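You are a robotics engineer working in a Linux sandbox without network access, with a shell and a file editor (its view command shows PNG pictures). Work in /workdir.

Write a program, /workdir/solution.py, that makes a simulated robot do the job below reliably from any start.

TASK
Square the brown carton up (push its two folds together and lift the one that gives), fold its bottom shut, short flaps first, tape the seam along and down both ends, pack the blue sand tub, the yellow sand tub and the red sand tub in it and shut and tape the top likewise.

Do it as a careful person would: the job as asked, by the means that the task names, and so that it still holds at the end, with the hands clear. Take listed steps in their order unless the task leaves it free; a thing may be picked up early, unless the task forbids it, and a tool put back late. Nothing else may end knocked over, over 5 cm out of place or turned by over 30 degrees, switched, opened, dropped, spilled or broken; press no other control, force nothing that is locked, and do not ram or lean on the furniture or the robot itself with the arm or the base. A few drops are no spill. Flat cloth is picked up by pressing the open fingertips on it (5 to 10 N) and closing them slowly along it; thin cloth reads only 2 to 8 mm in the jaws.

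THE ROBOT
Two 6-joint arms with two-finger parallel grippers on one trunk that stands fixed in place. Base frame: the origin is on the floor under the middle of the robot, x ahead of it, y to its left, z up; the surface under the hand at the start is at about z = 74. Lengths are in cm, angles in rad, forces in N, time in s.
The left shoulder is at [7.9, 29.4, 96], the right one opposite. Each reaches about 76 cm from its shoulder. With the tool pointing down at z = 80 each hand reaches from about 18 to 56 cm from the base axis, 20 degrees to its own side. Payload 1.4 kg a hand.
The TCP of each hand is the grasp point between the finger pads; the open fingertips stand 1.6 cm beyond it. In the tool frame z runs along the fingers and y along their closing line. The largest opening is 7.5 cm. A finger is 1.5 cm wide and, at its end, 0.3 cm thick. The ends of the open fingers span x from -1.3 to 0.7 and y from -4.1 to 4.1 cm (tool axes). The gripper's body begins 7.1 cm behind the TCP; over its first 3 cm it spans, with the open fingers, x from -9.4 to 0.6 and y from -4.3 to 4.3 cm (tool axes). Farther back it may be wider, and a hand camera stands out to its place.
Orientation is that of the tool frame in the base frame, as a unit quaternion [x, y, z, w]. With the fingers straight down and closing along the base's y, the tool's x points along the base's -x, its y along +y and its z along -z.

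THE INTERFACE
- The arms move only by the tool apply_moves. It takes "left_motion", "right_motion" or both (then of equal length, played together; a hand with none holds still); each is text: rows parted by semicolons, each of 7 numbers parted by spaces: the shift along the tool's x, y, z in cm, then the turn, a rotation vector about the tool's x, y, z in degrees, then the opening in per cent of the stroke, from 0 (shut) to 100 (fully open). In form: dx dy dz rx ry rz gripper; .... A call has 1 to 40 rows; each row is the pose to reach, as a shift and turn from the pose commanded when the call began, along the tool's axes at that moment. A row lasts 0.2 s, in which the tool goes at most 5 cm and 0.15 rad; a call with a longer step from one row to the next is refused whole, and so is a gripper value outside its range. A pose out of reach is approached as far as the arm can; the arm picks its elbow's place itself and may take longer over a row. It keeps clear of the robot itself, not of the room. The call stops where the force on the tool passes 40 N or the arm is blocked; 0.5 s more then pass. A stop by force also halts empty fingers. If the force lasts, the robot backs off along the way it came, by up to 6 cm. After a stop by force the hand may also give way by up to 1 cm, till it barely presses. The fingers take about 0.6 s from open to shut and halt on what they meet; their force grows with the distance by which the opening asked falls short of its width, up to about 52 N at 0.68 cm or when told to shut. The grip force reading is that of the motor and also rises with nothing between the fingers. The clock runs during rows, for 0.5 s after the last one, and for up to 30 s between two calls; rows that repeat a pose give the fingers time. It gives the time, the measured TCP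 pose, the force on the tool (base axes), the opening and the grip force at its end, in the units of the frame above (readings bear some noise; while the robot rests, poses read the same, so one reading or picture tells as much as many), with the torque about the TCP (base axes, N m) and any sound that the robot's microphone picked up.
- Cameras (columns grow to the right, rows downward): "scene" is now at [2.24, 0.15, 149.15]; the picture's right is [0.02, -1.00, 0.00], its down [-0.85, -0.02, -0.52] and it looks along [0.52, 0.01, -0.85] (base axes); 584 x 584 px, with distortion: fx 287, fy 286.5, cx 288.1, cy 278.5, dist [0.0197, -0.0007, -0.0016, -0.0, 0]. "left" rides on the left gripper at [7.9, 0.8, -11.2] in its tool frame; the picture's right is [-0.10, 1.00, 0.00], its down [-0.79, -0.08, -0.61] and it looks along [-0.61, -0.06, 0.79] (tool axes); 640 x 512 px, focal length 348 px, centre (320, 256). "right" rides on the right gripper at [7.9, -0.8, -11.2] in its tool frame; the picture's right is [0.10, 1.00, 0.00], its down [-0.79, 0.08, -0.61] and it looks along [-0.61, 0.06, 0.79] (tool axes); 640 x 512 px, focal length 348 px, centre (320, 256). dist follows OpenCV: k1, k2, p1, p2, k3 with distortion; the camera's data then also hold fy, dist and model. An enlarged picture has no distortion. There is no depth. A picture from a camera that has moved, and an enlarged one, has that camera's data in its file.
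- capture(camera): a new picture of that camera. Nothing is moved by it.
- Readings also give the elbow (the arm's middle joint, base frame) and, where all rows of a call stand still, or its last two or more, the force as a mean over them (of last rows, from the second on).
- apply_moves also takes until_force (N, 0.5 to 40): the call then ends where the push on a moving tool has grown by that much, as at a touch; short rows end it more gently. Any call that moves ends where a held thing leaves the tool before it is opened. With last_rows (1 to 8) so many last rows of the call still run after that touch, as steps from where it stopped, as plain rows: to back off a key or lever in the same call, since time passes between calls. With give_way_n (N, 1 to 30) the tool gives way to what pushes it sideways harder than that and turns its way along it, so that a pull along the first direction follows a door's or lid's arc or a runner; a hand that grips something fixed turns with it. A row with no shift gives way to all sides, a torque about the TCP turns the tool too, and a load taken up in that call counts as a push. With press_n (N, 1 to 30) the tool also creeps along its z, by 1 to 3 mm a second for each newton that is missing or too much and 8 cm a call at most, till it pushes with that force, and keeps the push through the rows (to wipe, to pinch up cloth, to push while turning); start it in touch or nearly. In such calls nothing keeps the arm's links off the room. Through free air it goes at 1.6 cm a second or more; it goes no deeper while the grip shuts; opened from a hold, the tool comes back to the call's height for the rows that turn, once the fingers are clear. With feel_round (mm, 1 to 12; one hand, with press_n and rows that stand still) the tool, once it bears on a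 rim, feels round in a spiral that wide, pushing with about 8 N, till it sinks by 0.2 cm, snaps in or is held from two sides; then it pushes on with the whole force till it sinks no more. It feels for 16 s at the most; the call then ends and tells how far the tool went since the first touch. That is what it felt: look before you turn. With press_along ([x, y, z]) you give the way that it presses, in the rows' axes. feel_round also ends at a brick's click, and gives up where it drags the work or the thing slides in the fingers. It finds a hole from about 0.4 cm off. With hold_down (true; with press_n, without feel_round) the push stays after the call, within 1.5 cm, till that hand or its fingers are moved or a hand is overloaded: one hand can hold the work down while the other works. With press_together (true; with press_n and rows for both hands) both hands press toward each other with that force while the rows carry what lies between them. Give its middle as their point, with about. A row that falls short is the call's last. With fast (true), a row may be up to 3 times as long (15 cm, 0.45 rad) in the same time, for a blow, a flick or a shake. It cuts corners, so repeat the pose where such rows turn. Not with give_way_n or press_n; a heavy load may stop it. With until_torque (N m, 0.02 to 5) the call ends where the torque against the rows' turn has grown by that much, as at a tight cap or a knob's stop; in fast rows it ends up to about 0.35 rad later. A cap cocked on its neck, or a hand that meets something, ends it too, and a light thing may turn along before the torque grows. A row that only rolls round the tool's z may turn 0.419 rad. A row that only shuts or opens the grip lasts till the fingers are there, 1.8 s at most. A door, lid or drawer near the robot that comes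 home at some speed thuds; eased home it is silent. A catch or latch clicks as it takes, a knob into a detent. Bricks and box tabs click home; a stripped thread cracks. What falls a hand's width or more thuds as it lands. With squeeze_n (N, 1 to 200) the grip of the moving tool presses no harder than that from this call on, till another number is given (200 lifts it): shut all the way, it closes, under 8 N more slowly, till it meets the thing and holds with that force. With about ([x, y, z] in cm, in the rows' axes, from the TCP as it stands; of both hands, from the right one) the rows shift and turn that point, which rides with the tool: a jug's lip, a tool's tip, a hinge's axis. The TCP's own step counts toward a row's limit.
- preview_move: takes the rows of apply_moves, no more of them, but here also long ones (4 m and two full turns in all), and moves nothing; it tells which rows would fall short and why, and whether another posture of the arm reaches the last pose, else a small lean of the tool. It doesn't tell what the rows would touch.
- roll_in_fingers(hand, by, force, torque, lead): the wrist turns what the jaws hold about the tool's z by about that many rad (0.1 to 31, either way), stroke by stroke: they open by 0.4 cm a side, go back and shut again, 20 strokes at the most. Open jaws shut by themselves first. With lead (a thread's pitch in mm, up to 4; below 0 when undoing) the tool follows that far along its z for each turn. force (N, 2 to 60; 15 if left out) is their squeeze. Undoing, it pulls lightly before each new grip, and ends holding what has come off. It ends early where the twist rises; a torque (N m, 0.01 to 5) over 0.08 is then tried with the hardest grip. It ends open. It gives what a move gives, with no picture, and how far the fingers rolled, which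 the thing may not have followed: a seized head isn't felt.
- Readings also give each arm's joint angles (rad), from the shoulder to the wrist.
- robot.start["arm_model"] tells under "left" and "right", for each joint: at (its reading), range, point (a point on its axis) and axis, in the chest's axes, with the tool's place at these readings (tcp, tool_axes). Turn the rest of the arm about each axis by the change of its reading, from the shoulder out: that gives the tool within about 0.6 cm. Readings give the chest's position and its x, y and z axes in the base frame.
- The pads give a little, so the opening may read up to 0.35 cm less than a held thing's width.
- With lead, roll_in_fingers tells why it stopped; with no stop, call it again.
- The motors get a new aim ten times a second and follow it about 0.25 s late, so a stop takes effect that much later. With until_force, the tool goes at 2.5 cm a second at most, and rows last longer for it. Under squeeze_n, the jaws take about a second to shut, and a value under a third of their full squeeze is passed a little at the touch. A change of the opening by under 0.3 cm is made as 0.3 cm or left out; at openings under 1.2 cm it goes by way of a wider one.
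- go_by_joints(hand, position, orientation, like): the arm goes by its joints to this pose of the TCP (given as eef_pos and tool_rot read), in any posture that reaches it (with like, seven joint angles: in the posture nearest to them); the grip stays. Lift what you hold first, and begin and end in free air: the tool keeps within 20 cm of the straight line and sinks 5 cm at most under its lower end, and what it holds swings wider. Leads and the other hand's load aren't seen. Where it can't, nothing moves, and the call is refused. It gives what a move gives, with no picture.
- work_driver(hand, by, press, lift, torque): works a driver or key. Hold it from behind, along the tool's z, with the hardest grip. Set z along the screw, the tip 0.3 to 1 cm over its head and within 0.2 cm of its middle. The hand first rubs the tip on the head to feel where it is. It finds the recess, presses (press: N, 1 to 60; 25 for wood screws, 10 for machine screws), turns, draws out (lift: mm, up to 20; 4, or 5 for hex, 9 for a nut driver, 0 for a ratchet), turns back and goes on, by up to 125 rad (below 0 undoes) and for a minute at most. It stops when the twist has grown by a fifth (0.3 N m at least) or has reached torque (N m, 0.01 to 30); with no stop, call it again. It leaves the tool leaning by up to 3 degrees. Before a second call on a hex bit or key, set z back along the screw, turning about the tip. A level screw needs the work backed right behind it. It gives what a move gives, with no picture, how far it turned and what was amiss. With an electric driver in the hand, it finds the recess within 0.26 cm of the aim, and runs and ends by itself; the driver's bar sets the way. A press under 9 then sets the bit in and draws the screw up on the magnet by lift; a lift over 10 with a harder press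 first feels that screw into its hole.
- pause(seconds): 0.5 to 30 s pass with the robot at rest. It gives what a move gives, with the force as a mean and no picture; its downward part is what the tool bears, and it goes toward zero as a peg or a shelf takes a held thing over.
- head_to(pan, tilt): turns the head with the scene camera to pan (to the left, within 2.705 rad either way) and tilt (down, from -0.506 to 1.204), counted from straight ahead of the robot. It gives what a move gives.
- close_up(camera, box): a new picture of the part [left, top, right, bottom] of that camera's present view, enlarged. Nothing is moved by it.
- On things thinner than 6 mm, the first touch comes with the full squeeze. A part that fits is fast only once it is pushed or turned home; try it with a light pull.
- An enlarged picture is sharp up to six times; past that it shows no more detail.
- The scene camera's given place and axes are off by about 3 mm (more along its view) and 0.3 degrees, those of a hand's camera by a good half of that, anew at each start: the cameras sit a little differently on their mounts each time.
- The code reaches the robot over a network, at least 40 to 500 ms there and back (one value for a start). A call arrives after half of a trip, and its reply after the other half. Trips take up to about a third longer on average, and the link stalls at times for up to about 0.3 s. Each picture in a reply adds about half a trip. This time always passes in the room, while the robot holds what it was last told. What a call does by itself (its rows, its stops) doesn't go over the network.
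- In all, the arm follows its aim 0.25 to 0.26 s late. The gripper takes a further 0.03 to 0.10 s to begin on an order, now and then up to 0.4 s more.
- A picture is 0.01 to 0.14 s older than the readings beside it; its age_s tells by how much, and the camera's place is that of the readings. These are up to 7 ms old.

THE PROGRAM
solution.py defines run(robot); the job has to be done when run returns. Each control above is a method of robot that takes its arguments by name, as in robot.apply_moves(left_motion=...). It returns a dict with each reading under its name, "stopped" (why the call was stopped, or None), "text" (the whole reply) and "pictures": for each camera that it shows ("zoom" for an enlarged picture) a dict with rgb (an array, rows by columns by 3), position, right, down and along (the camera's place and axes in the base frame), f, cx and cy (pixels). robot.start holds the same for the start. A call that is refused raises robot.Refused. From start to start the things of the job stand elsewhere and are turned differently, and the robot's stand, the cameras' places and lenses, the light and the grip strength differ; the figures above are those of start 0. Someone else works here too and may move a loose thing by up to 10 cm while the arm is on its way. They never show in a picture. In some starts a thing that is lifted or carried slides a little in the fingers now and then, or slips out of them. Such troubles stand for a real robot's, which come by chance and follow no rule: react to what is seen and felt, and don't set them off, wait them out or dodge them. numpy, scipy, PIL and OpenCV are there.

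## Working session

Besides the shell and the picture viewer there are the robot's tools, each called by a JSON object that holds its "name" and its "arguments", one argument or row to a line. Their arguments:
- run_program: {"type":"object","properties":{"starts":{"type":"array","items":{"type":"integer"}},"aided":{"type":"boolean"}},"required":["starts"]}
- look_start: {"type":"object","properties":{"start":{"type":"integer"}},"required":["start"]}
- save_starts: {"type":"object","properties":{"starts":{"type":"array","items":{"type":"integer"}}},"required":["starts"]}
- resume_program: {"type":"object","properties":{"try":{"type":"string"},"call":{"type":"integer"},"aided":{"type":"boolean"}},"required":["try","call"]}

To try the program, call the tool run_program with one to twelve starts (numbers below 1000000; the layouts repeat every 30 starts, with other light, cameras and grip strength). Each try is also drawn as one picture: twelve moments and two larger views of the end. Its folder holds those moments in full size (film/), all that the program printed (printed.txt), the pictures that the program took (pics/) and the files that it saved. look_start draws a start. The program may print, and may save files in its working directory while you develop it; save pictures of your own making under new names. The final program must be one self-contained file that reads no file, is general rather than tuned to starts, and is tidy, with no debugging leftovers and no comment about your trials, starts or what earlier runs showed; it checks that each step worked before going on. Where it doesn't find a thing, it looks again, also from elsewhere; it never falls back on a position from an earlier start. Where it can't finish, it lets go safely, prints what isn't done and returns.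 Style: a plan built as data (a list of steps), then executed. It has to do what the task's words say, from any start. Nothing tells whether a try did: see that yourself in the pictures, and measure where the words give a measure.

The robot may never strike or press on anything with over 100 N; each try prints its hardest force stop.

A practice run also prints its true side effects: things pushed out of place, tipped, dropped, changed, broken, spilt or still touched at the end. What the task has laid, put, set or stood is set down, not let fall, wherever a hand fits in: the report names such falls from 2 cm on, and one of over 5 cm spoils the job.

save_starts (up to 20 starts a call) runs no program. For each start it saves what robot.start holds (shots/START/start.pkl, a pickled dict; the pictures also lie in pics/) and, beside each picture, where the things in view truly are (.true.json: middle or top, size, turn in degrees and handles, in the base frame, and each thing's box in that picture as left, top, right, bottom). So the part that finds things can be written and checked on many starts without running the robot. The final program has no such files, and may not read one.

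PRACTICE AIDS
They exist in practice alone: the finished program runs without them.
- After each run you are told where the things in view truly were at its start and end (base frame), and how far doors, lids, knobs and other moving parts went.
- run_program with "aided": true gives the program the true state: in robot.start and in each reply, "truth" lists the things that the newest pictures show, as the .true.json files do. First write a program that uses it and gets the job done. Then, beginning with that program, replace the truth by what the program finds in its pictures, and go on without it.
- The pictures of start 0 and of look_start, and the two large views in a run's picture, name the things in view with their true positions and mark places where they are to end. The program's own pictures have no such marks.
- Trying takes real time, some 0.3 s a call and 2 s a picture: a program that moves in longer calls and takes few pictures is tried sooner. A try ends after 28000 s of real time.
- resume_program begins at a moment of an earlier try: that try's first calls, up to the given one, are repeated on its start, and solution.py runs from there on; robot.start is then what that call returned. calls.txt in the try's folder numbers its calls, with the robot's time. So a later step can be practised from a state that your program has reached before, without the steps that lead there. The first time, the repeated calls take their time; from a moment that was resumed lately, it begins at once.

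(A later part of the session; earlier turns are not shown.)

View /workdir/tmp/m.png

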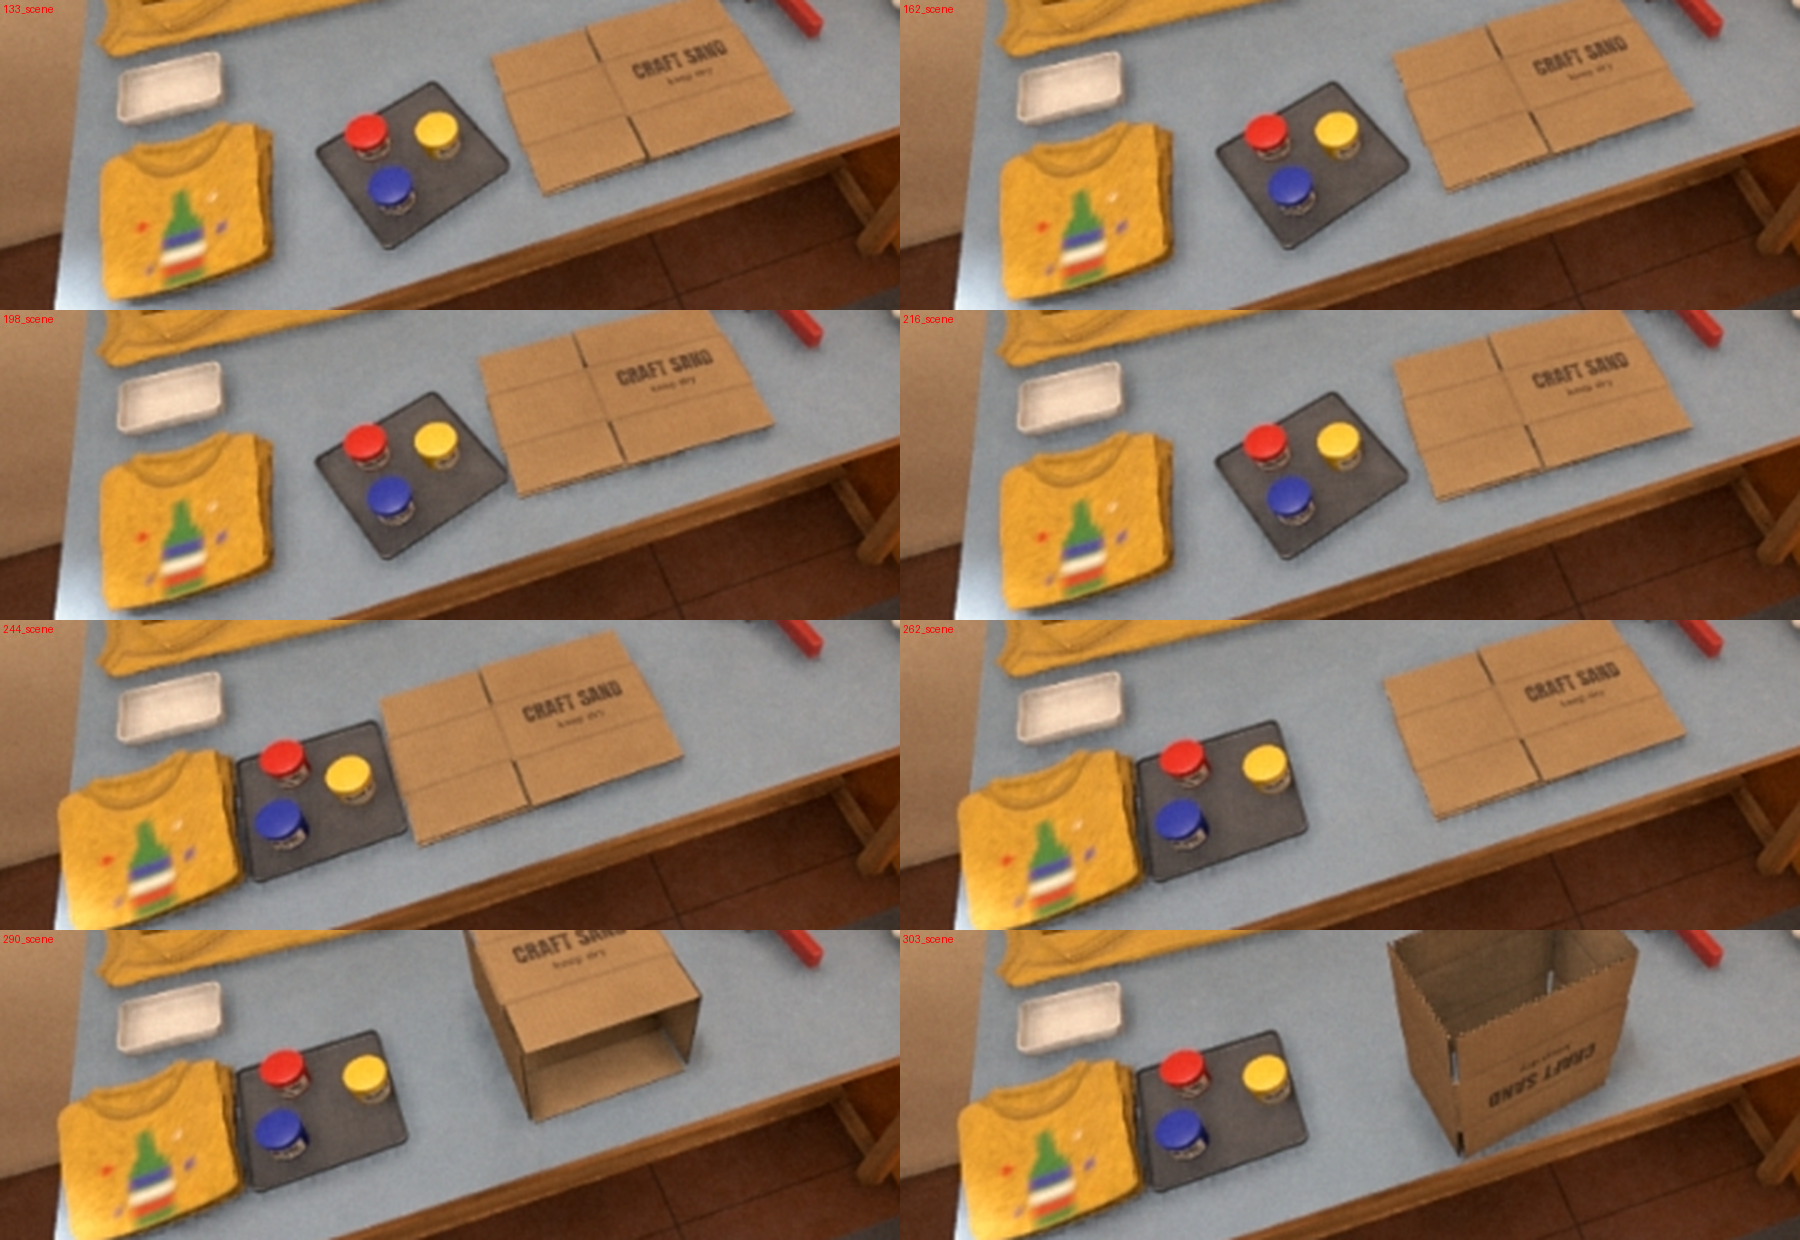

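```bash
cd /workdir && cat tmp/o.py; cat dev/mk.sh; ls src; cat src/*dev* | head -150
```

```text
STOP, DEV_ONCE = None, 4
#!/bin/bash
# usage: [R=018:mark] [N=lines] dev/mk.sh extra files...   (dev build + dry run)
cd /workdir; cat src/a_base.py src/dev.py src/b_things.py src/c_*.py src/d_carton.py src/e_*.py src/f_plan.py src/t_truth.py src/z_dev.py "$@" > solution.py 2>/dev/null
if [ -n "$R" ]; then python3 - "$R" <<'P'
import sys,glob,pickle
t,m=sys.argv[1].split(':')
d=sorted(glob.glob('runs/%s*'%t))[0]
tm,st=pickle.load(open('%s/state_%s.pkl'%(d,m),'rb'))
calls=[l.split() for l in open(d+'/calls.txt') if l.split() and l.split()[0].isdigit()]
c=[int(l[0]) for l in calls if float(l[1])<=tm+0.051][-1]
open('solution.py','a').write('\nRESUME = %r\nRESUME_AT = %r\n'%(st,m))
print('resume try',d[5:],'call',c)
P
fi
python3 -m py_compile solution.py
./py dev/dry.py 2>&1 | cut -c1-400 | tail -${N:-2}
a_base.py
b_things.py
c_see.py
c_true.py
c_work.py
d_carton.py
dev.py
e_pack.py
e_tape.py
f_plan.py
t_truth.py
z_dev.py


# ---------------------------------------------------------------- DEV
import pickle, os, sys, traceback
LOG = open('log.txt', 'a', buffering=1) if __name__ != 'lib' else sys.stdout
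TRUTH = {}
DEV = dict(quiet=0, time=0, margin=9)


def log(*a):
    print(*a, file=LOG)


def dev_start(start):
    if 'arm_model' not in start:
        start = dict(start, arm_model=ARM0)
        start.setdefault('chest position', [0, 0, 96])
    if not all(h in start.get('pictures', {}) for h in HANDS):
        d = dict(rgb=0, position=[0, 0, 0], right=X, down=Y, along=Z, f=1, cx=0, cy=0)
        start = dict(start, pictures=dict(left=d, right=d))
    return start


def dev_read(rig, r):
    DEV['time'] = r.get('time', DEV['time']); DEV['rig'] = rig
    for x in r.get('truth') or []:
        TRUTH[x['name']] = x
    DEV['heard'] = ''.join(l[7:] for l in r.get('text', '').split('\n') if l.startswith('heard:'))
    if r.get('truth'): DEV['fresh'] = {x['name']: x for x in r['truth']}


def dev_row(arm, q, margin):
    if margin < DEV['margin']:
        DEV['margin'] = margin; DEV['margin_q'] = (arm.name[0], np.round(q, 2).tolist(), f1(arm.fk(q)[0]))


def dev_closest(arm, p, fit):
    a = math.degrees(norm(fit.fun[3:]) / 5)
    if a > DEV.get('bent', (0,))[0]: DEV['bent'] = (round(a, 1), arm.name[0], f1(p), np.round(fit.x, 2).tolist())


def f1(v):
    return '(' + ' '.join('%.1f' % x for x in v) + ')'


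def dev_moved(rig, part, r):
    extra = [l for l in r['text'].split('\n') if l and not l.startswith(('time', 'stops so far', 'stopped in', 'left_', 'right_', 'chest', 'head', 'left joints', 'right joints', 'truth'))]
    if not DEV['quiet'] or r['stopped'] or any(not e.startswith('heard') for e in extra):
        log('t%.0f' % r['time'], *['%s %s e%s%s w%.1f' % (a.name[0], f1(a.goal()), f1(a.at() - a.goal()), ' F' + f1(a.force) + 'lag %.1f*%.2f' % (norm(a.command[0] - a.fk(a.q)[0]), DEV['share'][a.name]) if a.force.any() else '', a.width) for a in part], r['stopped'] or '', *extra)


def dev_follow(rig, ways, row, extras):
    if not DEV.get('dry'):
        log('   F', *['%s miss %s extra %s' % (h[0], f1(w.p - rig.arms[h].at()), f1(extras[h])) for h, w in zip(ways, row)])


def angles():
    if not TRUTH: return
    ab = lambda n: ''.join(w[0].upper() if w == 'back' else w[0] for w in n.split()[2:])
    c = TRUTH.get('brown carton', {})
    log('   ANG', ' '.join('%s=%.0f' % (ab(n), t['now']) for n, t in sorted(TRUTH.items()) if 'now' in t), c.get('centre'), c.get('yaw'), c.get('tilt'))


def dev_trouble(e):
    log('TROUBLE', e, [(f.name, f.lineno) for f in traceback.extract_tb(e.__traceback__)][1:])
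    log('   BENT', *DEV.pop('bent', ()))
    if DEV.get('dry'): raise RuntimeError(e)
    DEV['quiet'] = 0
    try: DEV['rig'].zoom(vec(48, -22, 84), 32); angles()
    except Exception: pass


def mark(job, name):
    rig = job.rig
    log('MARK', name, DEV['time'])
    if DEV.get('bent', (0,))[0] > 1: log('   BENT', *DEV['bent'])
    DEV['bent'] = (0,)
    st = dict(job={k: v for k, v in job.__dict__.items() if k != 'rig'}, blocks=rig.blocks,
              arms={h: {k: getattr(a, k) for k in 'camera dq dp point command aim grip force q adrift'.split()} for h, a in rig.arms.items()})
    def plain(x):
        if isinstance(x, dict): return {k: plain(v) for k, v in x.items()}
        if isinstance(x, View): return None
        if isinstance(x, tuple) and hasattr(x, '_fields'): return ('NT', type(x).__name__, [plain(v) for v in x])
        if isinstance(x, list): return [plain(v) for v in x]
        return x
    with open('state_%s.pkl' % name, 'wb') as f:
        pickle.dump((DEV['time'], pickle.dumps(plain(st))), f)
    return name == STOP


def resume(job):
    if 'RESUME' not in globals():
        return 0
    def rich(x):
        if isinstance(x, dict): return {k: rich(v) for k, v in x.items()}
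        if isinstance(x, tuple) and len(x) == 3 and isinstance(x[0], str) and x[0] == 'NT': return globals()[x[1]](*[rich(v) for v in x[2]])
        if isinstance(x, list): return [rich(v) for v in x]
        return x
    st = rich(pickle.loads(RESUME))
    job.__dict__.update(st['job']); job.rig.blocks = st['blocks']
    for h, d in st['arms'].items():
        job.rig.arms[h].__dict__.update(d)
    job.rig.face(*HEAD_POSES[0])
    return int(RESUME_AT) + 1


ARM0 = {'left': {'at': [0.32498, 0.30177, 0.0, 1.58598, 1.25926, 1.56957, 0.32655], 'range': [[-2.58309, 3.01942], [-1.53589, 2.05949], [0.0, 0.0], [0.03491, 3.05433], [-1.53589, 1.53589], [0.03491, 3.10669], [-2.05949, 2.05949]], 'point': [[6.0, 30.0, -4.09], [7.89, 29.36, 0.0], [7.89, 29.36, 0.0], [15.33, 26.85, 25.21], [39.16, 18.82, 23.27], [42.87, 17.58, 15.85], [39.11, 18.84, 12.34]], 'axis': [[0.0, 0.0, -1.0], [0.3194, 0.9476, 0.0], [0.0, 0.0, 0.0], [0.3194, 0.9476, 0.0], [0.3194, 0.9476, 0.0], [0.9476, -0.3193, -0.0055], [0.0055, -0.0006, 1.0]], 'slides': [False, False, False, False, False, False, False], 'tcp': [34.63, 18.84, -0.74], 'tool_axes': [[-1.0, -0.0014, 0.0055], [-0.0014, 1.0, 0.0006], [-0.0055, 0.0006, -1.0]]}, 'right': {'at': [0.59376, 0.36722, 0.0, 1.49767, 1.27531, 1.56678, 0.59446], 'range': [[-2.58309, 3.01942], [-1.53589, 2.05949], [0.0, 0.0], [0.03491, 3.05433], [-1.53589, 1.53589], [0.03491, 3.10669], [-2.05949, 2.05949]], 'point': [[6.0, -30.0, -4.09], [7.66, -28.88, 0.0], [7.66, -28.88, 0.0], [15.51, -23.58, 24.64], [36.39, -9.48, 23.28], [39.67, -7.27, 15.89], [36.39, -9.47, 12.35]], 'axis': [[0.0, 0.0, 1.0], [-0.5595, 0.8288, 0.0], [0.0, 0.0, 0.0], [-0.5595, 0.8288, 0.0], [-0.5595, 0.8288, 0.0], [-0.8288, -0.5595, -0.0015], [-0.001, 0.0042, -1.0]], 'slides': [False, False, False, False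, False, False, False], 'tcp': [31.98, -9.41, -0.74], 'tool_axes': [[-1.0, 0.0007, 0.001], [0.0007, 1.0, 0.0042], [-0.001, 0.0042, -1.0]]}}


STOP, DEV_ONCE = None, 0
```

```bash
cd /workdir && grep -n "^class Rig" -A260 src/a_base.py
```

```text
310:class Rig:
311-    """Moves the arms in true coordinates, with pushes, and takes pictures."""
312-
313-    def __init__(self, robot):
314-        self.robot = robot
315-        start = robot.start
316-        start = dev_start(start)  #DEV
317-        chest = np.array(start['chest position'], float)
318-        self.arms = {hand: Arm(hand, start['arm_model'][hand], chest) for hand in HANDS}
319-        self.left, self.right = self.arms.values()
320-        self.blocks = {}
321-        self.scene = self.head = None
322-        self.sounds = ''
323-        self.read(start)
324-        for arm in self.arms.values():
325-            arm.grip = min(100.0, arm.width / STROKE * 100)
326-            arm.settle()
327-            view, (p, R) = View(start['pictures'][arm.name]), arm.command
328-            arm.camera = (view.p - p) @ R, view.R @ R
329-
330-    def read(self, reply):
331-        dev_read(self, reply)  #DEV
332-        self.sounds += ''.join(line for line in reply.get('text', '').split('\n') if line.startswith('heard:'))
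333-        for hand, arm in self.arms.items():
334-            if hand + '_eef_pos' in reply:
335-                pose = np.array(reply[hand + '_eef_pos'], float), Rotation.from_quat(reply[hand + '_tool_rot']).as_matrix()
336-                arm.q = arm.ik(*pose, np.array(reply[hand + '_joint angles'])[arm.used], true=False)[0]
337-                arm.width = reply[hand + '_width']
338-        return reply
339-
340-    def heard(self):
341-        sounds, self.sounds = self.sounds, ''
342-        return sounds
343-
344-    def move(self, left=None, right=None, step=3.0, swing=0.11, hold=0, restarts=2):
345-        """Take one or both hands through waypoints, by so many cm and rad a row at most."""
346-        ways = {self.arms[hand]: [w] if isinstance(w, Way) else w for hand, w in zip(HANDS, (left, right)) if w is not None}
347-        last = {arm: arm.way() for arm in ways}
348-        rows = {arm: [] for arm in ways}
349-        for k in range(max(map(len, ways.values()))):
350-            ahead = {arm: Way(*(old if new is None else new for old, new in zip(last[arm], w[min(k, len(w) - 1)])))
351-                     for arm, w in ways.items()}
352-            count = max(self.row_count(arm, last[arm], ahead[arm], step, swing) for arm in ways)
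353-            for arm in ways:
354-                a, b = last[arm], ahead[arm]
355-                rows[arm] += [Way(a.p + (b.p - a.p) * t, blend(a.R, b.R, t), b.grip, a.force + (b.force - a.force) * t)
356-                              for t in np.arange(1, count + 1) / count]
357-            last = ahead
358-        self.play({arm: r + r[-1:] * hold for arm, r in rows.items()}, restarts)
359-
360-    def follow(self, only=1, **ways):
361-        """Take hands through waypoints, making up at each for how far the soft arms fell short (only along some axes)."""
362-        extras = {hand: np.zeros(3) for hand in ways}
363-        DEV['quiet'] = 1  #DEV
364-        for row in zip(*ways.values()):
365-            self.move(step=1, **{hand: way._replace(p=way.p + extras[hand]) for hand, way in zip(ways, row)})
366-            dev_follow(self, ways, row, extras)  #DEV
367-            for hand, way in zip(ways, row):
368-                extra = extras[hand] + 0.8 * only * (way.p - self.arms[hand].at())
369-                extras[hand] = extra / max(1, norm(extra) / 3)
370-        DEV['quiet'] = 0  #DEV
371-
372-    def feel(self, arm, place):
373-        """From just above a surface, lower a hand by a slowly growing push, and return the height at which it bears."""
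374-        for _ in range(5):
375-            self.move(**{arm.name: [Way(place, force=-push * Z) for push in np.linspace(0, 7, 11)]}, step=0.6)
376-            sunk, place = (place - arm.at())[2], arm.at()
377-            if sunk < 0.5:
378-                return place[2] + YIELD
379-        raise Trouble('there is nothing under the %s hand' % arm.name)
380-
381-    @staticmethod
382-    def row_count(arm, a, b, step, swing):
383-        push = norm(b.force - a.force)
384-        shift = max(norm(b.p - a.p) / step, norm(b.p - a.p - (b.R - a.R) @ arm.point) / 3.5)
385-        return max(1, math.ceil(max(shift + push / 2, norm(rotvec(a.R.T @ b.R)) / swing + push / 4) - 1e-6))
386-
387-    @staticmethod
388-    def commands(arm, rows):
389-        """Each row with the pose that has to be commanded for it."""
390-        q, out = arm.q, []
391-        for row in rows:
392-            q = arm.closest(row.p - row.R @ arm.point, row.R, q)
393-            dev_row(arm, q, min((q - arm.low).min(), (arm.high - q).min()))  #DEV
394-            out.append((row, arm.command_for(q, row.force)))
395-        return out
396-
397-    @staticmethod
398-    def divided(plans):
399-        """Split any row whose command is too far from the one before it."""
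400-        out = {arm: [(None, arm.command)] for arm in plans}
401-        for rows in zip(*plans.values()):
402-            jumps = [(arm, row, *out[arm][-1][1], *command) for arm, (row, command) in zip(plans, rows)]
403-            count = 1 + int(max(max(norm(p - p0) / 4.9, norm(rotvec(R0.T @ R)) / 0.147) for _, _, p0, R0, p, R in jumps))
404-            for arm, row, p0, R0, p, R in jumps:
405-                out[arm] += [(row, (p0 + (p - p0) * t, blend(R0, R, t))) for t in np.arange(1, count + 1) / count]
406-        return {arm: plan[1:] for arm, plan in out.items()}
407-
408-    def send(self, plans):
409-        """Make one call of these rows."""
410-        motion = {}
411-        for arm, plan in plans.items():
412-            p0, R0 = arm.command
413-            motion[arm.name + '_motion'] = ';'.join(
414-                ' '.join('%.3f' % v for v in (*(R0.T @ (p - p0)), *np.degrees(rotvec(R0.T @ R)), row.grip))
415-                for row, (p, R) in plan)
416-        try:
417-            reply = self.read(self.robot.apply_moves(**motion))
418-        except self.robot.Refused as refusal:
419-            raise Trouble('a move was refused: %s' % refusal) from None
420-        for arm, plan in plans.items():
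421-            row, arm.command = plan[-1]
422-            arm.aim, arm.grip, arm.force = (row.p - row.R @ arm.point, row.R), row.grip, row.force
423-            arm.last_push = row.force
424-        dev_moved(self, plans, reply)  #DEV
425-        return reply
426-
427-    def play(self, rows, restarts):
428-        """Run through the rows. Where a hand counts as blocked though it is in its place, it goes on with a lighter push."""
429-        plans = self.divided({arm: self.commands(arm, ways) for arm, ways in rows.items()})
430-        count = max(map(len, plans.values()))
431-        for first in range(0, count, 40):
432-            reply = self.send({arm: plan[first:first + 40] for arm, plan in plans.items()})
433-            if reply['stopped'] or 'out of reach' in reply['text']:
434-                break
435-        else:
436-            return
437-        last = min(first + 40, count) - 1
438-        rest = {hand: [row for row, _ in plans[arm][last:]] if arm in plans else arm.way() for hand, arm in self.arms.items()}
439-        astray = max(norm(arm.at() - arm.goal()) - 0.35 * norm(arm.force) for arm in plans)
440-        for arm in self.arms.values() if reply['stopped'] else plans:
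441-            arm.settle()
442-        if not ('blocked' in (reply['stopped'] or '') and restarts and astray < 3):
443-            raise Trouble('a move was stopped: %s' % (reply['stopped'] or 'out of reach'))
444-        for arm in plans:
445-            arm.slack = max(arm.slack - 0.6, SLACK - 1.2)
446-        self.move(**rest, step=1.5, restarts=restarts - 1)
447-
448-    def clearance(self, arm, q, other, grip=None):
449-        balls = arm.balls(q, grip)
450-        return min(ball_gap(balls, other) - 1, *(block.gap(balls).min() for block in self.blocks.values()),
451-                   *(block.gap(balls[:-UPPER_ARM]).min() for block in BODY))
452-
453-    def route(self, arm, end, grip):
454-        """Joint waypoints from where the arm is to the end, clear of the blocks and of the robot itself."""
455-        start = arm.closest(*arm.aim, arm.q)
456-        other = next(a.balls(a.q) for a in self.arms.values() if a is not arm)
457-        ends = [(arm.fk(q)[0], self.clearance(arm, q, other, grip)) for q in (start, end)]
458-
459-        def steps(a, b):
460-            return list(np.linspace(a, b, 2 + int(np.abs((b - a) * (3, 3, 2.5, 1.5, 1.2, 1)).max() / 0.16))[1:])
461-
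462-        def is_clear(q):
463-            p = arm.fk(q)[0]
464-            need = min([3.5] + [gap - 0.4 + 0.3 * max(0, norm(p - at) - 2) for at, gap in ends])
465-            return self.clearance(arm, q, other, grip) > need
466-
467-        def grow(paths, target):
468-            path = min(paths, key=lambda path: norm(path[-1] - target))
469-            whole = steps(path[-1], target)
470-            free = list(takewhile(is_clear, whole))
471-            paths.append(path + free)
472-            return len(free) == len(whole)
473-
474-        chance = np.random.default_rng(0)
475-        trees = [[start]], [[end]]
476-        for k in range(500):
477-            if grow(trees[k % 2], trees[1 - k % 2][-1][-1]):
478-                break
479-            bend = chance.normal(0, min(0.2 + k / 100, 0.8), 6) * (0.7, 1, 1, 1, 0.7, 0.3)
480-            grow(trees[k % 2], np.clip(start + chance.uniform() * (end - start) + bend, arm.low + 0.2, arm.high - ROOMY))
481-        else:
482-            log('NO WAY', np.round(start, 2), np.round(end, 2), [(f1(p), round(g, 1)) for p, g in ends])  #DEV
483-            raise Trouble('there is no free way for the %s hand' % arm.name)
484-        path = trees[0][-1] + trees[1][-1][-2::-1]
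485-        for _ in range(40 if k else 0):
486-            i, j = sorted(chance.integers(len(path), size=2))
487-            cut = steps(path[i], path[j])
488-            if len(cut) < j - i and all(map(is_clear, cut)):
489-                path[i + 1:j + 1] = cut
490-        return path
491-
492-    def travel(self, arm, way):
493-        """Take one hand through free air to a waypoint."""
494-        p = way.p - way.R @ arm.point
495-        end = arm.closest(p, way.R, arm.solve(p, way.R)[0])
496-        grip = arm.grip if way.grip is None else way.grip
497-        poses = [arm.fk(q) for q in self.route(arm, end, grip)]
498-        self.move(**{arm.name: [Way(p + R @ arm.point, R, grip, NO_PUSH) for p, R in poses]}, step=4.2, swing=0.135)
499-        log('   OFF %.2f' % norm(arm.at() - arm.goal()))  #DEV
500-        if arm.adrift or norm(arm.at() - arm.goal()) > 0.8:
501-            self.renew_command(arm)
502-
503-    def renew_command(self, arm):
504-        """Rows only shift the last command. A move by joints sets it outright, so that it is known exactly again."""
505-        p, R = arm.command
506-        try:
507-            reply = self.robot.go_by_joints(hand=arm.name, position=p.tolist(), orientation=Rotation.from_matrix(R).as_quat().tolist(),
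508-                                            like=np.insert(arm.q, 2, 0).tolist())
509-        except self.robot.Refused:
510-            log('   RENEW refused')  #DEV
511-            return
512-        arm.adrift = bool(self.read(reply)['stopped'])
513-        log('   RENEW', arm.name, f1(arm.at() - arm.goal()), reply['stopped'] or '')  #DEV
514-
515-    def wait(self, seconds):
516-        self.read(self.robot.pause(seconds=seconds))
517-
518-    def look(self, camera='scene'):
519-        view = View(self.read(self.robot.capture(camera=camera))['pictures'][camera])
520-        if camera == 'scene':
521-            self.scene = view
522-        else:
523-            arm = self.arms[camera]
524-            p, R = arm.fk(arm.q)
525-            view.p, view.R = p + R @ arm.camera[0], arm.camera[1] @ R.T
526-        return view
527-
528-    def face(self, pan, tilt):
529-        if self.head != (pan, tilt):
530-            self.head = pan, tilt
531-            self.read(self.robot.head_to(pan=pan, tilt=tilt))
532-            self.look()
533-
534-    def zoom(self, point, radius):
535-        """An enlarged picture of the scene within so many cm of a point."""
536-        height, width = self.scene.rgb.shape[:2]
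537-        half = min(radius * self.scene.scale(point), min(height, width) / 2 - 1)
538-        u, v = np.clip(self.scene.pixel(point), half, (width - half, height - half))
539-        reply = self.robot.close_up(camera='scene', box=[int(u - half), int(v - half), int(u + half), int(v + half)])
540-        return View(self.read(reply)['pictures']['zoom'])
```

```bash
cd /workdir && echo "STOP, DEV_ONCE = 4, 4" > tmp/o.py && dev/mk.sh tmp/o.py; cat src/z_dev.py | head -60; grep -n "TIP_EDGE\|^TIP\|^YIELD\|^FLAP\|^BOARD\|HALF_LENGTH,\|^SLACK\|^TABLE" src/a_base.py src/b_things.py
```

```text
   margin 0.35 
DRY OK arms gap 3.5 time 62 cpu 0.7


STOP, DEV_ONCE = None, 0
src/a_base.py:18:TABLE = 74.0
src/a_base.py:103:TIP, TIP_EDGE = vec(-0.3, 0, 1.6), vec(0.7, 0, 1.6)
src/a_base.py:106:YIELD = 0.15
src/a_base.py:107:SLACK, SLACK_PER_NEWTON = 5.2, 0.36
src/b_things.py:5:HALF_LENGTH, HALF_WIDTH, HALF_HEIGHT, FLAP, BOARD = 11.0, 7.5, 5.05, 7.5, 0.35
```

{"name": "run_program", "arguments": {
  "starts": [197],
  "aided": true
}}

```text
start 197: the program ran to its end; ended at 337 s after 167 calls; force stops 0; side effects: none; picture: runs/119_start197/film.png
truly, at the start (base frame, cm): blue sand tub middle [49.8, 7.0, 76.5], turned -88.0 degrees; brown carton inside top [49.9, -22.3, 81.8], turned -105.0 degrees; yellow sand tub middle [55.7, -0.9, 76.5], turned -51.0 degrees; red sand tub middle [58.8, 8.5, 76.5], turned -81.0 degrees; brown carton front bottom flap middle [45.7, -21.2, 74.2], turned to 0.0 degrees (shut 90.0, open 0.0); brown carton back bottom flap middle [41.7, -35.6, 75.1], turned to 0.0 degrees (shut 90.0, open 0.0); brown carton left bottom flap middle [47.0, -17.9, 74.8], turned to 0.0 degrees (shut 90.0, open 0.0); brown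 carton back wall middle [50.3, -38.0, 75.1], turned to 178.0 degrees (shut 90.0, open 0.0); brown carton left wall middle [55.2, -20.1, 74.8], turned to 2.0 degrees (shut 90.0, open 0.0); folded yellow t-shirt middle [56.8, 30.8, 77.1], turned -89.0 degrees; folded yellow t-shirt middle [57.9, 30.1, 75.0], turned -91.0 degrees; brown carton left top flap middle [63.3, -22.3, 74.8], turned to 0.0 degrees (shut 90.0, open 0.0); brown carton front top flap middle [62.8, -25.8, 74.2], turned to 0.0 degrees (shut 90.0, open 0.0); brown carton back top flap middle [58.9, -40.3, 75.1], turned to 0.0 degrees (shut 90.0, open 0.0)
truly, at the end (base frame, cm): brown carton middle [58.8, -21.5, 74.2], turned -87.0 degrees; blue sand tub middle [49.8, 7.0, 76.5], turned -88.0 degrees; yellow sand tub middle [56.1, -0.1, 76.5], turned -52.0 degrees; red sand tub middle [58.8, 8.5, 76.5], turned -81.0 degrees; brown carton right bottom flap middle [51.0, -33.1, 81.9], turned to 0.0 degrees (shut 90.0, open 0.0); brown carton back bottom flap middle [50.0, -22.0, 89.5], turned to 0.4 degrees (shut 90.0, open 0.0); folded yellow t-shirt middle [56.8, 30.8, 77.1], turned -89.0 degrees; folded yellow t-shirt middle [57.9, 30.1, 75.0], turned -91.0 degrees
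truly, parts that move: brown carton front bottom flap turns from 90 (shut) to 0 (open) degrees: 0 at the start, -0.1 to 0.1 on the way, -0 at the end; brown carton back bottom flap turns from 90 (shut) to 0 (open) degrees: 0 at the start, 0 to 0.4 on the way, 0.4 at the end; brown carton left bottom flap turns from 90 (shut) to 0 (open) degrees: 0 at the start, -0.2 to 0.4 on the way, -0.2 at the end; brown carton back wall turns from 90 (shut) to 0 (open) degrees: 178 at the start, 45 to 178 on the way, 89.8 at the end; brown carton left wall turns from 90 (shut) to 0 (open) degrees: 2 at the start, 2 to 135 on the way, 90.2 at the end; brown carton left top flap turns from 90 (shut) to 0 (open) degrees: 0 at the start, 0 to 0 on the way, 0 at the end; brown carton front top flap turns from 90 (shut) to 0 (open) degrees: 0 at the start, 0 to 0 on the way, 0 at the end; brown carton back top flap turns from 90 (shut) to 0 (open) degrees: 0 at the start, 0 to 0 on the way, 0 at the end
Trouble with "square the carton": the left finger has missed the rim of the lower layer.
```

```bash
cd /workdir && cp tmp/final_v3.py solution.py
awk '/== 3/,0' runs/119_start197/log.txt | cut -c1-260; grep -h "PIN" runs/1[01]*_start*/log.txt runs/09*/log.txt 2>/dev/null | head -60
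```

```text
== 3 slide the flat carton into reach
   BOX flat (54.4 -23.8 73.8 1.9 0.0 0.0 0.0 0.0) misfit 0.02 err (0.1 -0.1 -0.0) yaw -0.2 skew 2
   ANG Bbf=0 Btf=0 Bw=178 fbf=0 ftf=-0 lbf=0 ltf=0 lw=2 rbf=-0 [54.3, -23.6, 74.2] -106.0 0
   lean left (45, -85) 0.2
t189 l (52.5 -15.9 78.9) e(-0.2 0.2 0.0) w0.0 
   OFF 0.26
   lean right (25, 0) 0.2
t193 r (46.7 -36.1 79.2) e(0.1 -0.2 0.2) w0.0 
   OFF 0.34
   CONFIRM (-0.1 0.0 -0.1 0.6) misfit 0.03 gain 0.00
t196 l (52.5 -15.9 74.9) e(-0.1 0.1 -0.0) F(0.0 0.0 -7.0)lag 7.0*0.75 w0.0 r (46.7 -36.1 75.2) e(0.1 -0.1 0.3) F(0.0 0.0 -7.0)lag 3.4*1.00 w0.0 
   F l miss (-0.0 0.1 -0.0) extra (0.0 0.0 0.0) r miss (1.1 0.1 -0.2) extra (0.0 0.0 0.0)
   F l miss (0.2 0.4 -0.0) extra (-0.0 0.1 0.0) r miss (2.0 0.2 -0.1) extra (0.9 0.1 0.0)
   F l miss (0.1 0.0 0.0) extra (0.2 0.4 0.0) r miss (1.0 0.2 -0.1) extra (2.5 0.2 0.0)
   F l miss (-0.1 -0.1 0.0) extra (0.2 0.4 0.0) r miss (-0.1 0.2 -0.1) extra (3.0 0.4 0.0)
   F l miss (-0.1 -0.1 0.0) extra (0.2 0.3 0.0) r miss (-0.4 0.3 -0.2) extra (2.9 0.6 0.0)
   F l miss (-0.1 -0.1 0.0) extra (0.1 0.2 0.0) r miss (-0.5 0.2 -0.2) extra (2.6 0.8 0.0)
t205 l (53.3 -13.7 78.8) e(-0.1 -0.0 -0.1) w0.0 r (53.7 -35.1 79.5) e(-0.2 0.1 -0.5) w0.0 
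t211 l (22.0 42.0 97.0) e(0.2 -0.2 0.2) w0.0 
   OFF 0.29
t216 r (20.0 -50.0 97.0) e(0.2 0.0 0.1) w0.0 
   OFF 0.20
   BOX flat (56.9 -21.1 91.3 2.9 0.0 0.0 0.0 0.0) misfit 0.02 err (-0.0 -0.1 0.1) yaw -0.2 skew 2
   ANG Bbf=0 Btf=0 Bw=178 fbf=0 ftf=-0 lbf=0 ltf=0 lw=2 rbf=0 [57.0, -21.0, 74.2] -88.0 0
MARK 3 215.6
== 4 square the carton
   BOX flat (57.0 -21.1 91.3 2.7 0.0 0.0 0.0 0.0) misfit 0.02 err (-0.0 -0.1 0.1) yaw -0.2 skew 2
   ANG Bbf=0 Btf=0 Bw=178 fbf=0 ftf=-0 lbf=0 ltf=0 lw=2 rbf=0 [57.0, -21.0, 74.2] -88.0 0
t224 l (42.5 -22.9 80.0) e(-0.4 -0.3 0.3) w0.0 
   OFF 0.55
t231 r (56.1 -48.3 80.0) e(-0.1 -0.2 0.2) w7.5 
   OFF 0.31
   CONFIRM (0.1 -0.0 -0.1 -0.3) misfit 0.02 gain 0.00
t232 l (42.5 -22.9 75.0) e(-0.2 -0.1 0.6) w0.0 r (56.1 -48.3 75.0) e(-0.1 -0.4 0.4) w7.5 
t235 r (56.1 -48.3 74.7) e(-0.2 -0.3 -0.4) F(0.0 0.0 -7.0)lag 3.4*1.00 w7.5 
t237 r (56.1 -48.3 74.2) e(-0.0 -0.3 0.4) w7.5 
t239 l (42.5 -22.9 74.7) e(-0.4 0.2 -0.3) F(0.0 0.0 -7.0)lag 6.9*0.85 w0.0 
   F l miss (0.2 0.0 0.3) extra (0.0 0.0 0.0)
   F l miss (0.2 0.0 0.2) extra (0.0 0.0 0.3)
   F l miss (0.2 -0.3 0.1) extra (0.0 0.0 0.4)
   F l miss (0.1 0.0 -0.6) extra (0.0 0.0 0.5)
   F l miss (0.5 -0.4 1.0) extra (0.0 0.0 0.0)
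   F l miss (0.2 -0.1 -0.6) extra (0.0 0.0 0.8)
t246 l (45.7 -22.8 73.7) e(0.2 -0.8 1.9) w0.0 
TROUBLE the left finger has missed the rim of the lower layer [('square', 1421), ('pin_flat', 1397)]
   BENT 2.3 l (44.6 -22.8 75.1) [1.01, 1.54, 0.42, 0.51, 1.78, -0.82]
   ANG Bbf=0 Btf=0 Bw=178 fbf=-0 ftf=0 lbf=0 ltf=0 lw=2 rbf=0 [58.1, -21.7, 74.2] -88.0 0
t247 l (45.9 -23.6 75.6) e(-0.3 0.4 -0.7) w0.0 r (56.1 -48.5 74.5) e(0.0 -0.1 0.0) w7.5 
t248 l (45.1 -23.0 77.9) e(0.1 -0.1 0.2) w0.0 
t249 r (55.5 -49.3 76.8) e(-0.3 0.2 -0.6) w7.5 
t250 r (54.8 -50.2 79.0) e(-0.3 0.2 -0.4) w7.5 
t251 r (54.1 -51.1 81.3) e(-0.2 0.1 -0.2) w7.5 
t252 r (53.5 -52.0 83.5) e(-0.2 0.2 -0.2) w7.5 
t260 l (22.0 42.0 97.0) e(0.3 0.2 -0.1) w0.0 
   OFF 0.38
t266 r (20.0 -50.0 97.0) e(0.0 0.1 -0.1) w7.5 
   OFF 0.18
   BOX flat (57.9 -21.7 90.8 2.4 0.0 0.0 0.0 0.0) misfit 0.02 0.18 err (0.0 -0.1 0.0) yaw -0.2 skew 2
   ANG Bbf=0 Btf=0 Bw=178 fbf=-0 ftf=0 lbf=0 ltf=0 lw=2 rbf=0 [57.9, -21.6, 74.2] -89.0 0
FAILED 4 square the carton
== 3 slide the flat carton into reach
   BOX flat (57.9 -21.7 90.8 2.7 0.0 0.0 0.0 0.0) misfit 0.02 err (-0.0 -0.1 0.1) yaw -0.2 skew 2
   ANG Bbf=0 Btf=0 Bw=178 fbf=-0 ftf=0 lbf=0 ltf=0 lw=2 rbf=0 [57.9, -21.6, 74.2] -89.0 0
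   BOX flat (57.8 -21.7 90.9 2.8 0.0 0.0 0.0 0.0) misfit 0.02 err (-0.1 -0.1 0.1) yaw -0.2 skew 2
   ANG Bbf=0 Btf=0 Bw=178 fbf=-0 ftf=0 lbf=0 ltf=0 lw=2 rbf=0 [57.9, -21.6, 74.2] -89.0 0
MARK 3 266.3
   BENT 4.1 l (44.8 -23.6 77.0) [1.01, 1.51, 0.42, 0.51, 1.77, -0.83]
== 4 square the carton
   BOX flat (57.9 -21.7 90.8 2.7 0.0 0.0 0.0 0.0) misfit 0.02 err (-0.0 -0.1 0.1) yaw -0.2 skew 2
   ANG Bbf=0 Btf=0 Bw=178 fbf=-0 ftf=0 lbf=0 ltf=0 lw=2 rbf=0 [57.9, -21.6, 74.2] -89.0 0
t278 l (43.4 -23.4 80.0) e(-0.1 -0.2 0.7) w0.0 
   OFF 0.72
t284 r (56.7 -48.9 80.0) e(-0.2 -0.1 0.1) w7.5 
   OFF 0.23
   CONFIRM (0.1 -0.0 -0.2 -0.3) misfit 0.02 gain 0.00
t285 l (43.4 -23.4 75.0) e(-0.1 -0.2 0.5) w0.0 r (56.7 -48.9 75.0) e(-0.1 -0.3 0.3) w7.5 
t288 r (56.7 -48.9 74.7) e(-0.3 -0.3 -0.3) F(0.0 0.0 -7.0)lag 3.5*1.00 w7.5 
t289 r (56.7 -48.9 74.2) e(0.0 -0.2 0.4) w7.5 
t292 l (43.4 -23.4 74.7) e(-0.5 0.5 -0.3) F(0.0 0.0 -7.0)lag 6.6*0.80 w0.0 
   F l miss (0.1 0.1 -0.3) extra (0.0 0.0 0.0)
   F l miss (0.1 0.2 -0.1) extra (0.0 0.0 -0.2)
   F l miss (0.4 -0.4 1.2) extra (0.0 0.0 -0.3)
   F l miss (0.1 -0.1 -0.4) extra (0.0 0.0 0.6)
   F l miss (0.1 0.2 -0.7) extra (0.0 0.0 0.3)
   F l miss (0.2 0.1 0.0) extra (0.0 0.0 -0.2)
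t299 l (46.6 -23.3 73.7) e(-0.6 -0.2 0.2) w0.0 
t301 l (46.0 -23.5 73.8) e(0.0 -0.5 0.8) F(1.5 -2.7 -10.0)lag 8.8*0.75 w0.0 
   PIN (2.6 -0.1 -1.0) (0.0 -0.5 0.8)
t303 r (56.7 -47.2 74.7) e(0.2 -0.4 -0.1) F(-0.1 4.0 0.0)lag 3.4*1.00 w7.5 
   ANG Bbf=0 Btf=0 Bw=176 fbf=-0 ftf=0 lbf=-0 ltf=0 lw=4 rbf=0 [58.8, -21.6, 74.2] -87.0 0
t310 r (56.4 -22.8 83.7) e(0.1 -1.2 0.7) w7.5 
   ANG Bbf=0 Btf=0 Bw=45 fbf=-0 ftf=0 lbf=-0 ltf=0 lw=135 rbf=0 [58.8, -21.5, 74.2] -87.0 0
t318 r (56.6 -37.3 87.2) e(0.0 -0.1 -0.5) w7.5 
t321 l (40.9 -23.4 81.0) e(0.3 -0.5 0.7) w0.0 r (56.6 -41.3 91.2) e(-0.1 0.2 0.3) w7.5 
t330 l (30.2 36.9 97.5) e(0.1 0.1 0.1) w0.0 
t332 l (22.0 42.0 97.0) e(-0.3 -0.0 -0.1) w0.0 
   OFF 0.32
t337 r (20.0 -50.0 97.0) e(0.3 0.0 -0.0) w7.5 
   OFF 0.27
   BOX lying (58.6 -21.6 93.0 90.1 0.0 0.0 0.0 0.0) misfit 0.12 0.03 err (-0.1 -0.1 -0.0) yaw -0.3 skew 90
   ANG Bbf=0 Btf=0 Bw=90 fbf=-0 ftf=0 lbf=-0 ltf=0 lw=90 rbf=0 [58.8, -21.5, 74.2] -87.0 0
MARK 4 336.6
   BENT 4.3 l (45.5 -23.3 75.0) [0.99, 1.55, 0.42, 0.46, 1.75, -0.85]
   PIN (3.2 -0.8 0.0) (-0.3 -0.3 -0.3)
   PIN (3.3 -0.6 0.1) (-0.3 -0.2 -0.3)
   PIN (3.3 -0.8 0.1) (-0.3 -0.1 -0.3)
   PIN (3.4 -0.7 -0.1) (-0.3 -0.3 -0.1)
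   PIN (3.2 -0.6 0.1) (-0.4 -0.2 -0.3)
   PIN (3.3 -0.6 -0.1) (-0.3 -0.4 -0.2)
   PIN (3.2 -0.8 0.1) (-0.3 -0.3 -0.3)
   PIN (3.2 -0.8 0.0) (-0.5 -0.3 -0.3)
   PIN (3.1 -0.5 -0.0) (-0.4 -0.2 -0.2)
   PIN (3.5 -0.6 -0.0) (-0.3 -0.3 -0.3)
   PIN (3.2 -0.5 0.1) (-0.3 -0.2 -0.3)
   PIN (3.3 -0.6 0.0) (-0.5 -0.4 -0.3)
   PIN (3.3 -0.5 -0.0) (-0.2 -0.3 -0.2)
   PIN (3.3 -0.6 -0.0) (-0.3 -0.1 -0.2)
   PIN (3.1 -0.6 0.1) (-0.3 -0.3 -0.3)
   PIN (3.1 -0.6 0.0) (-0.3 -0.1 -0.3)
   PIN (3.3 -0.6 0.0) (-0.4 -0.2 -0.3)
   PIN (3.2 -0.4 0.1) (-0.3 -0.2 -0.3)
   PIN (3.2 -0.7 0.1) (-0.4 -0.2 -0.3)
   PIN (3.2 -0.5 -0.0) (-0.3 -0.1 -0.3)
   PIN (3.3 -0.7 0.1) (-0.3 -0.2 -0.3)
   PIN (3.1 -0.6 0.1) (-0.3 -0.2 -0.3)
   PIN (3.4 -0.6 0.0) (-0.3 -0.2 -0.2)
   PIN (3.2 -0.6 0.0) (-0.4 -0.2 -0.3)
   PIN (3.3 -0.4 -0.1) (-0.3 0.0 -0.0)
   PIN (3.1 -0.7 0.0) (-0.4 -0.2 -0.3)
   PIN (3.1 -0.7 0.1) (-0.4 -0.3 -0.3)
   PIN (3.2 -0.6 0.1) (-0.4 -0.2 -0.3)
   PIN (3.2 -0.6 0.0) (-0.3 -0.1 -0.3)
   PIN (3.1 -0.7 0.0) (-0.3 -0.0 -0.3)
   PIN (3.1 -0.7 0.0) (-0.3 -0.2 -0.3)
   PIN (3.3 -0.6 -0.0) (-0.3 -0.2 -0.3)
   PIN (3.3 -0.6 -0.0) (-0.3 -0.2 -0.2)
   PIN (3.2 -0.8 0.0) (-0.4 -0.3 -0.3)
   PIN (3.4 -0.7 -0.0) (-0.4 -0.3 -0.3)
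   PIN (3.1 -0.6 0.0) (-0.3 -0.2 -0.3)
   PIN (3.2 -0.7 -0.0) (-0.4 -0.2 -0.2)
   PIN (3.5 -0.5 -0.1) (-0.3 -0.2 -0.2)
   PIN (2.6 -0.1 -1.0) (0.0 -0.5 0.8)
   PIN (3.2 -0.6 0.1) (-0.5 -0.3 -0.3)
   PIN (2.6 -0.5 -0.3) (-0.3 -0.2 -0.2)
   PIN (3.2 -0.9 0.0) (-0.5 -0.3 -0.3)
   PIN (3.2 -0.5 0.1) (-0.3 -0.1 -0.3)
   PIN (3.2 -0.3 -0.9) (-0.1 -0.4 0.6)
   PIN (3.4 -0.7 0.1) (-0.3 -0.2 -0.3)
   PIN (3.2 -0.4 -0.0) (-0.3 -0.1 -0.3)
   PIN (3.2 -0.6 0.0) (-0.4 -0.2 -0.3)
   PIN (3.2 -0.6 0.1) (-0.3 -0.2 -0.3)
   PIN (3.1 -0.5 0.0) (-0.4 -0.3 -0.3)
   PIN (3.2 -0.6 -0.1) (-0.3 -0.1 -0.2)
   PIN (3.2 -0.7 -0.0) (-0.3 -0.1 -0.3)
   PIN (3.3 -0.6 0.0) (-0.3 -0.3 -0.3)
   PIN (3.2 -0.7 0.0) (-0.4 -0.3 -0.2)
   PIN (3.3 -0.6 -0.0) (-0.4 -0.2 -0.3)
   PIN (3.1 -0.5 -0.0) (-0.2 -0.2 -0.3)
   PIN (3.2 -0.9 0.1) (-0.4 -0.2 -0.3)
   PIN (3.1 -0.5 0.1) (-0.5 -0.3 -0.3)
   PIN (2.9 -0.2 0.0) (-0.3 -0.2 -0.3)
   PIN (3.3 -0.5 -0.0) (-0.3 -0.2 -0.2)
   PIN (3.2 -0.6 -0.1) (-0.5 -0.3 -0.3)
```

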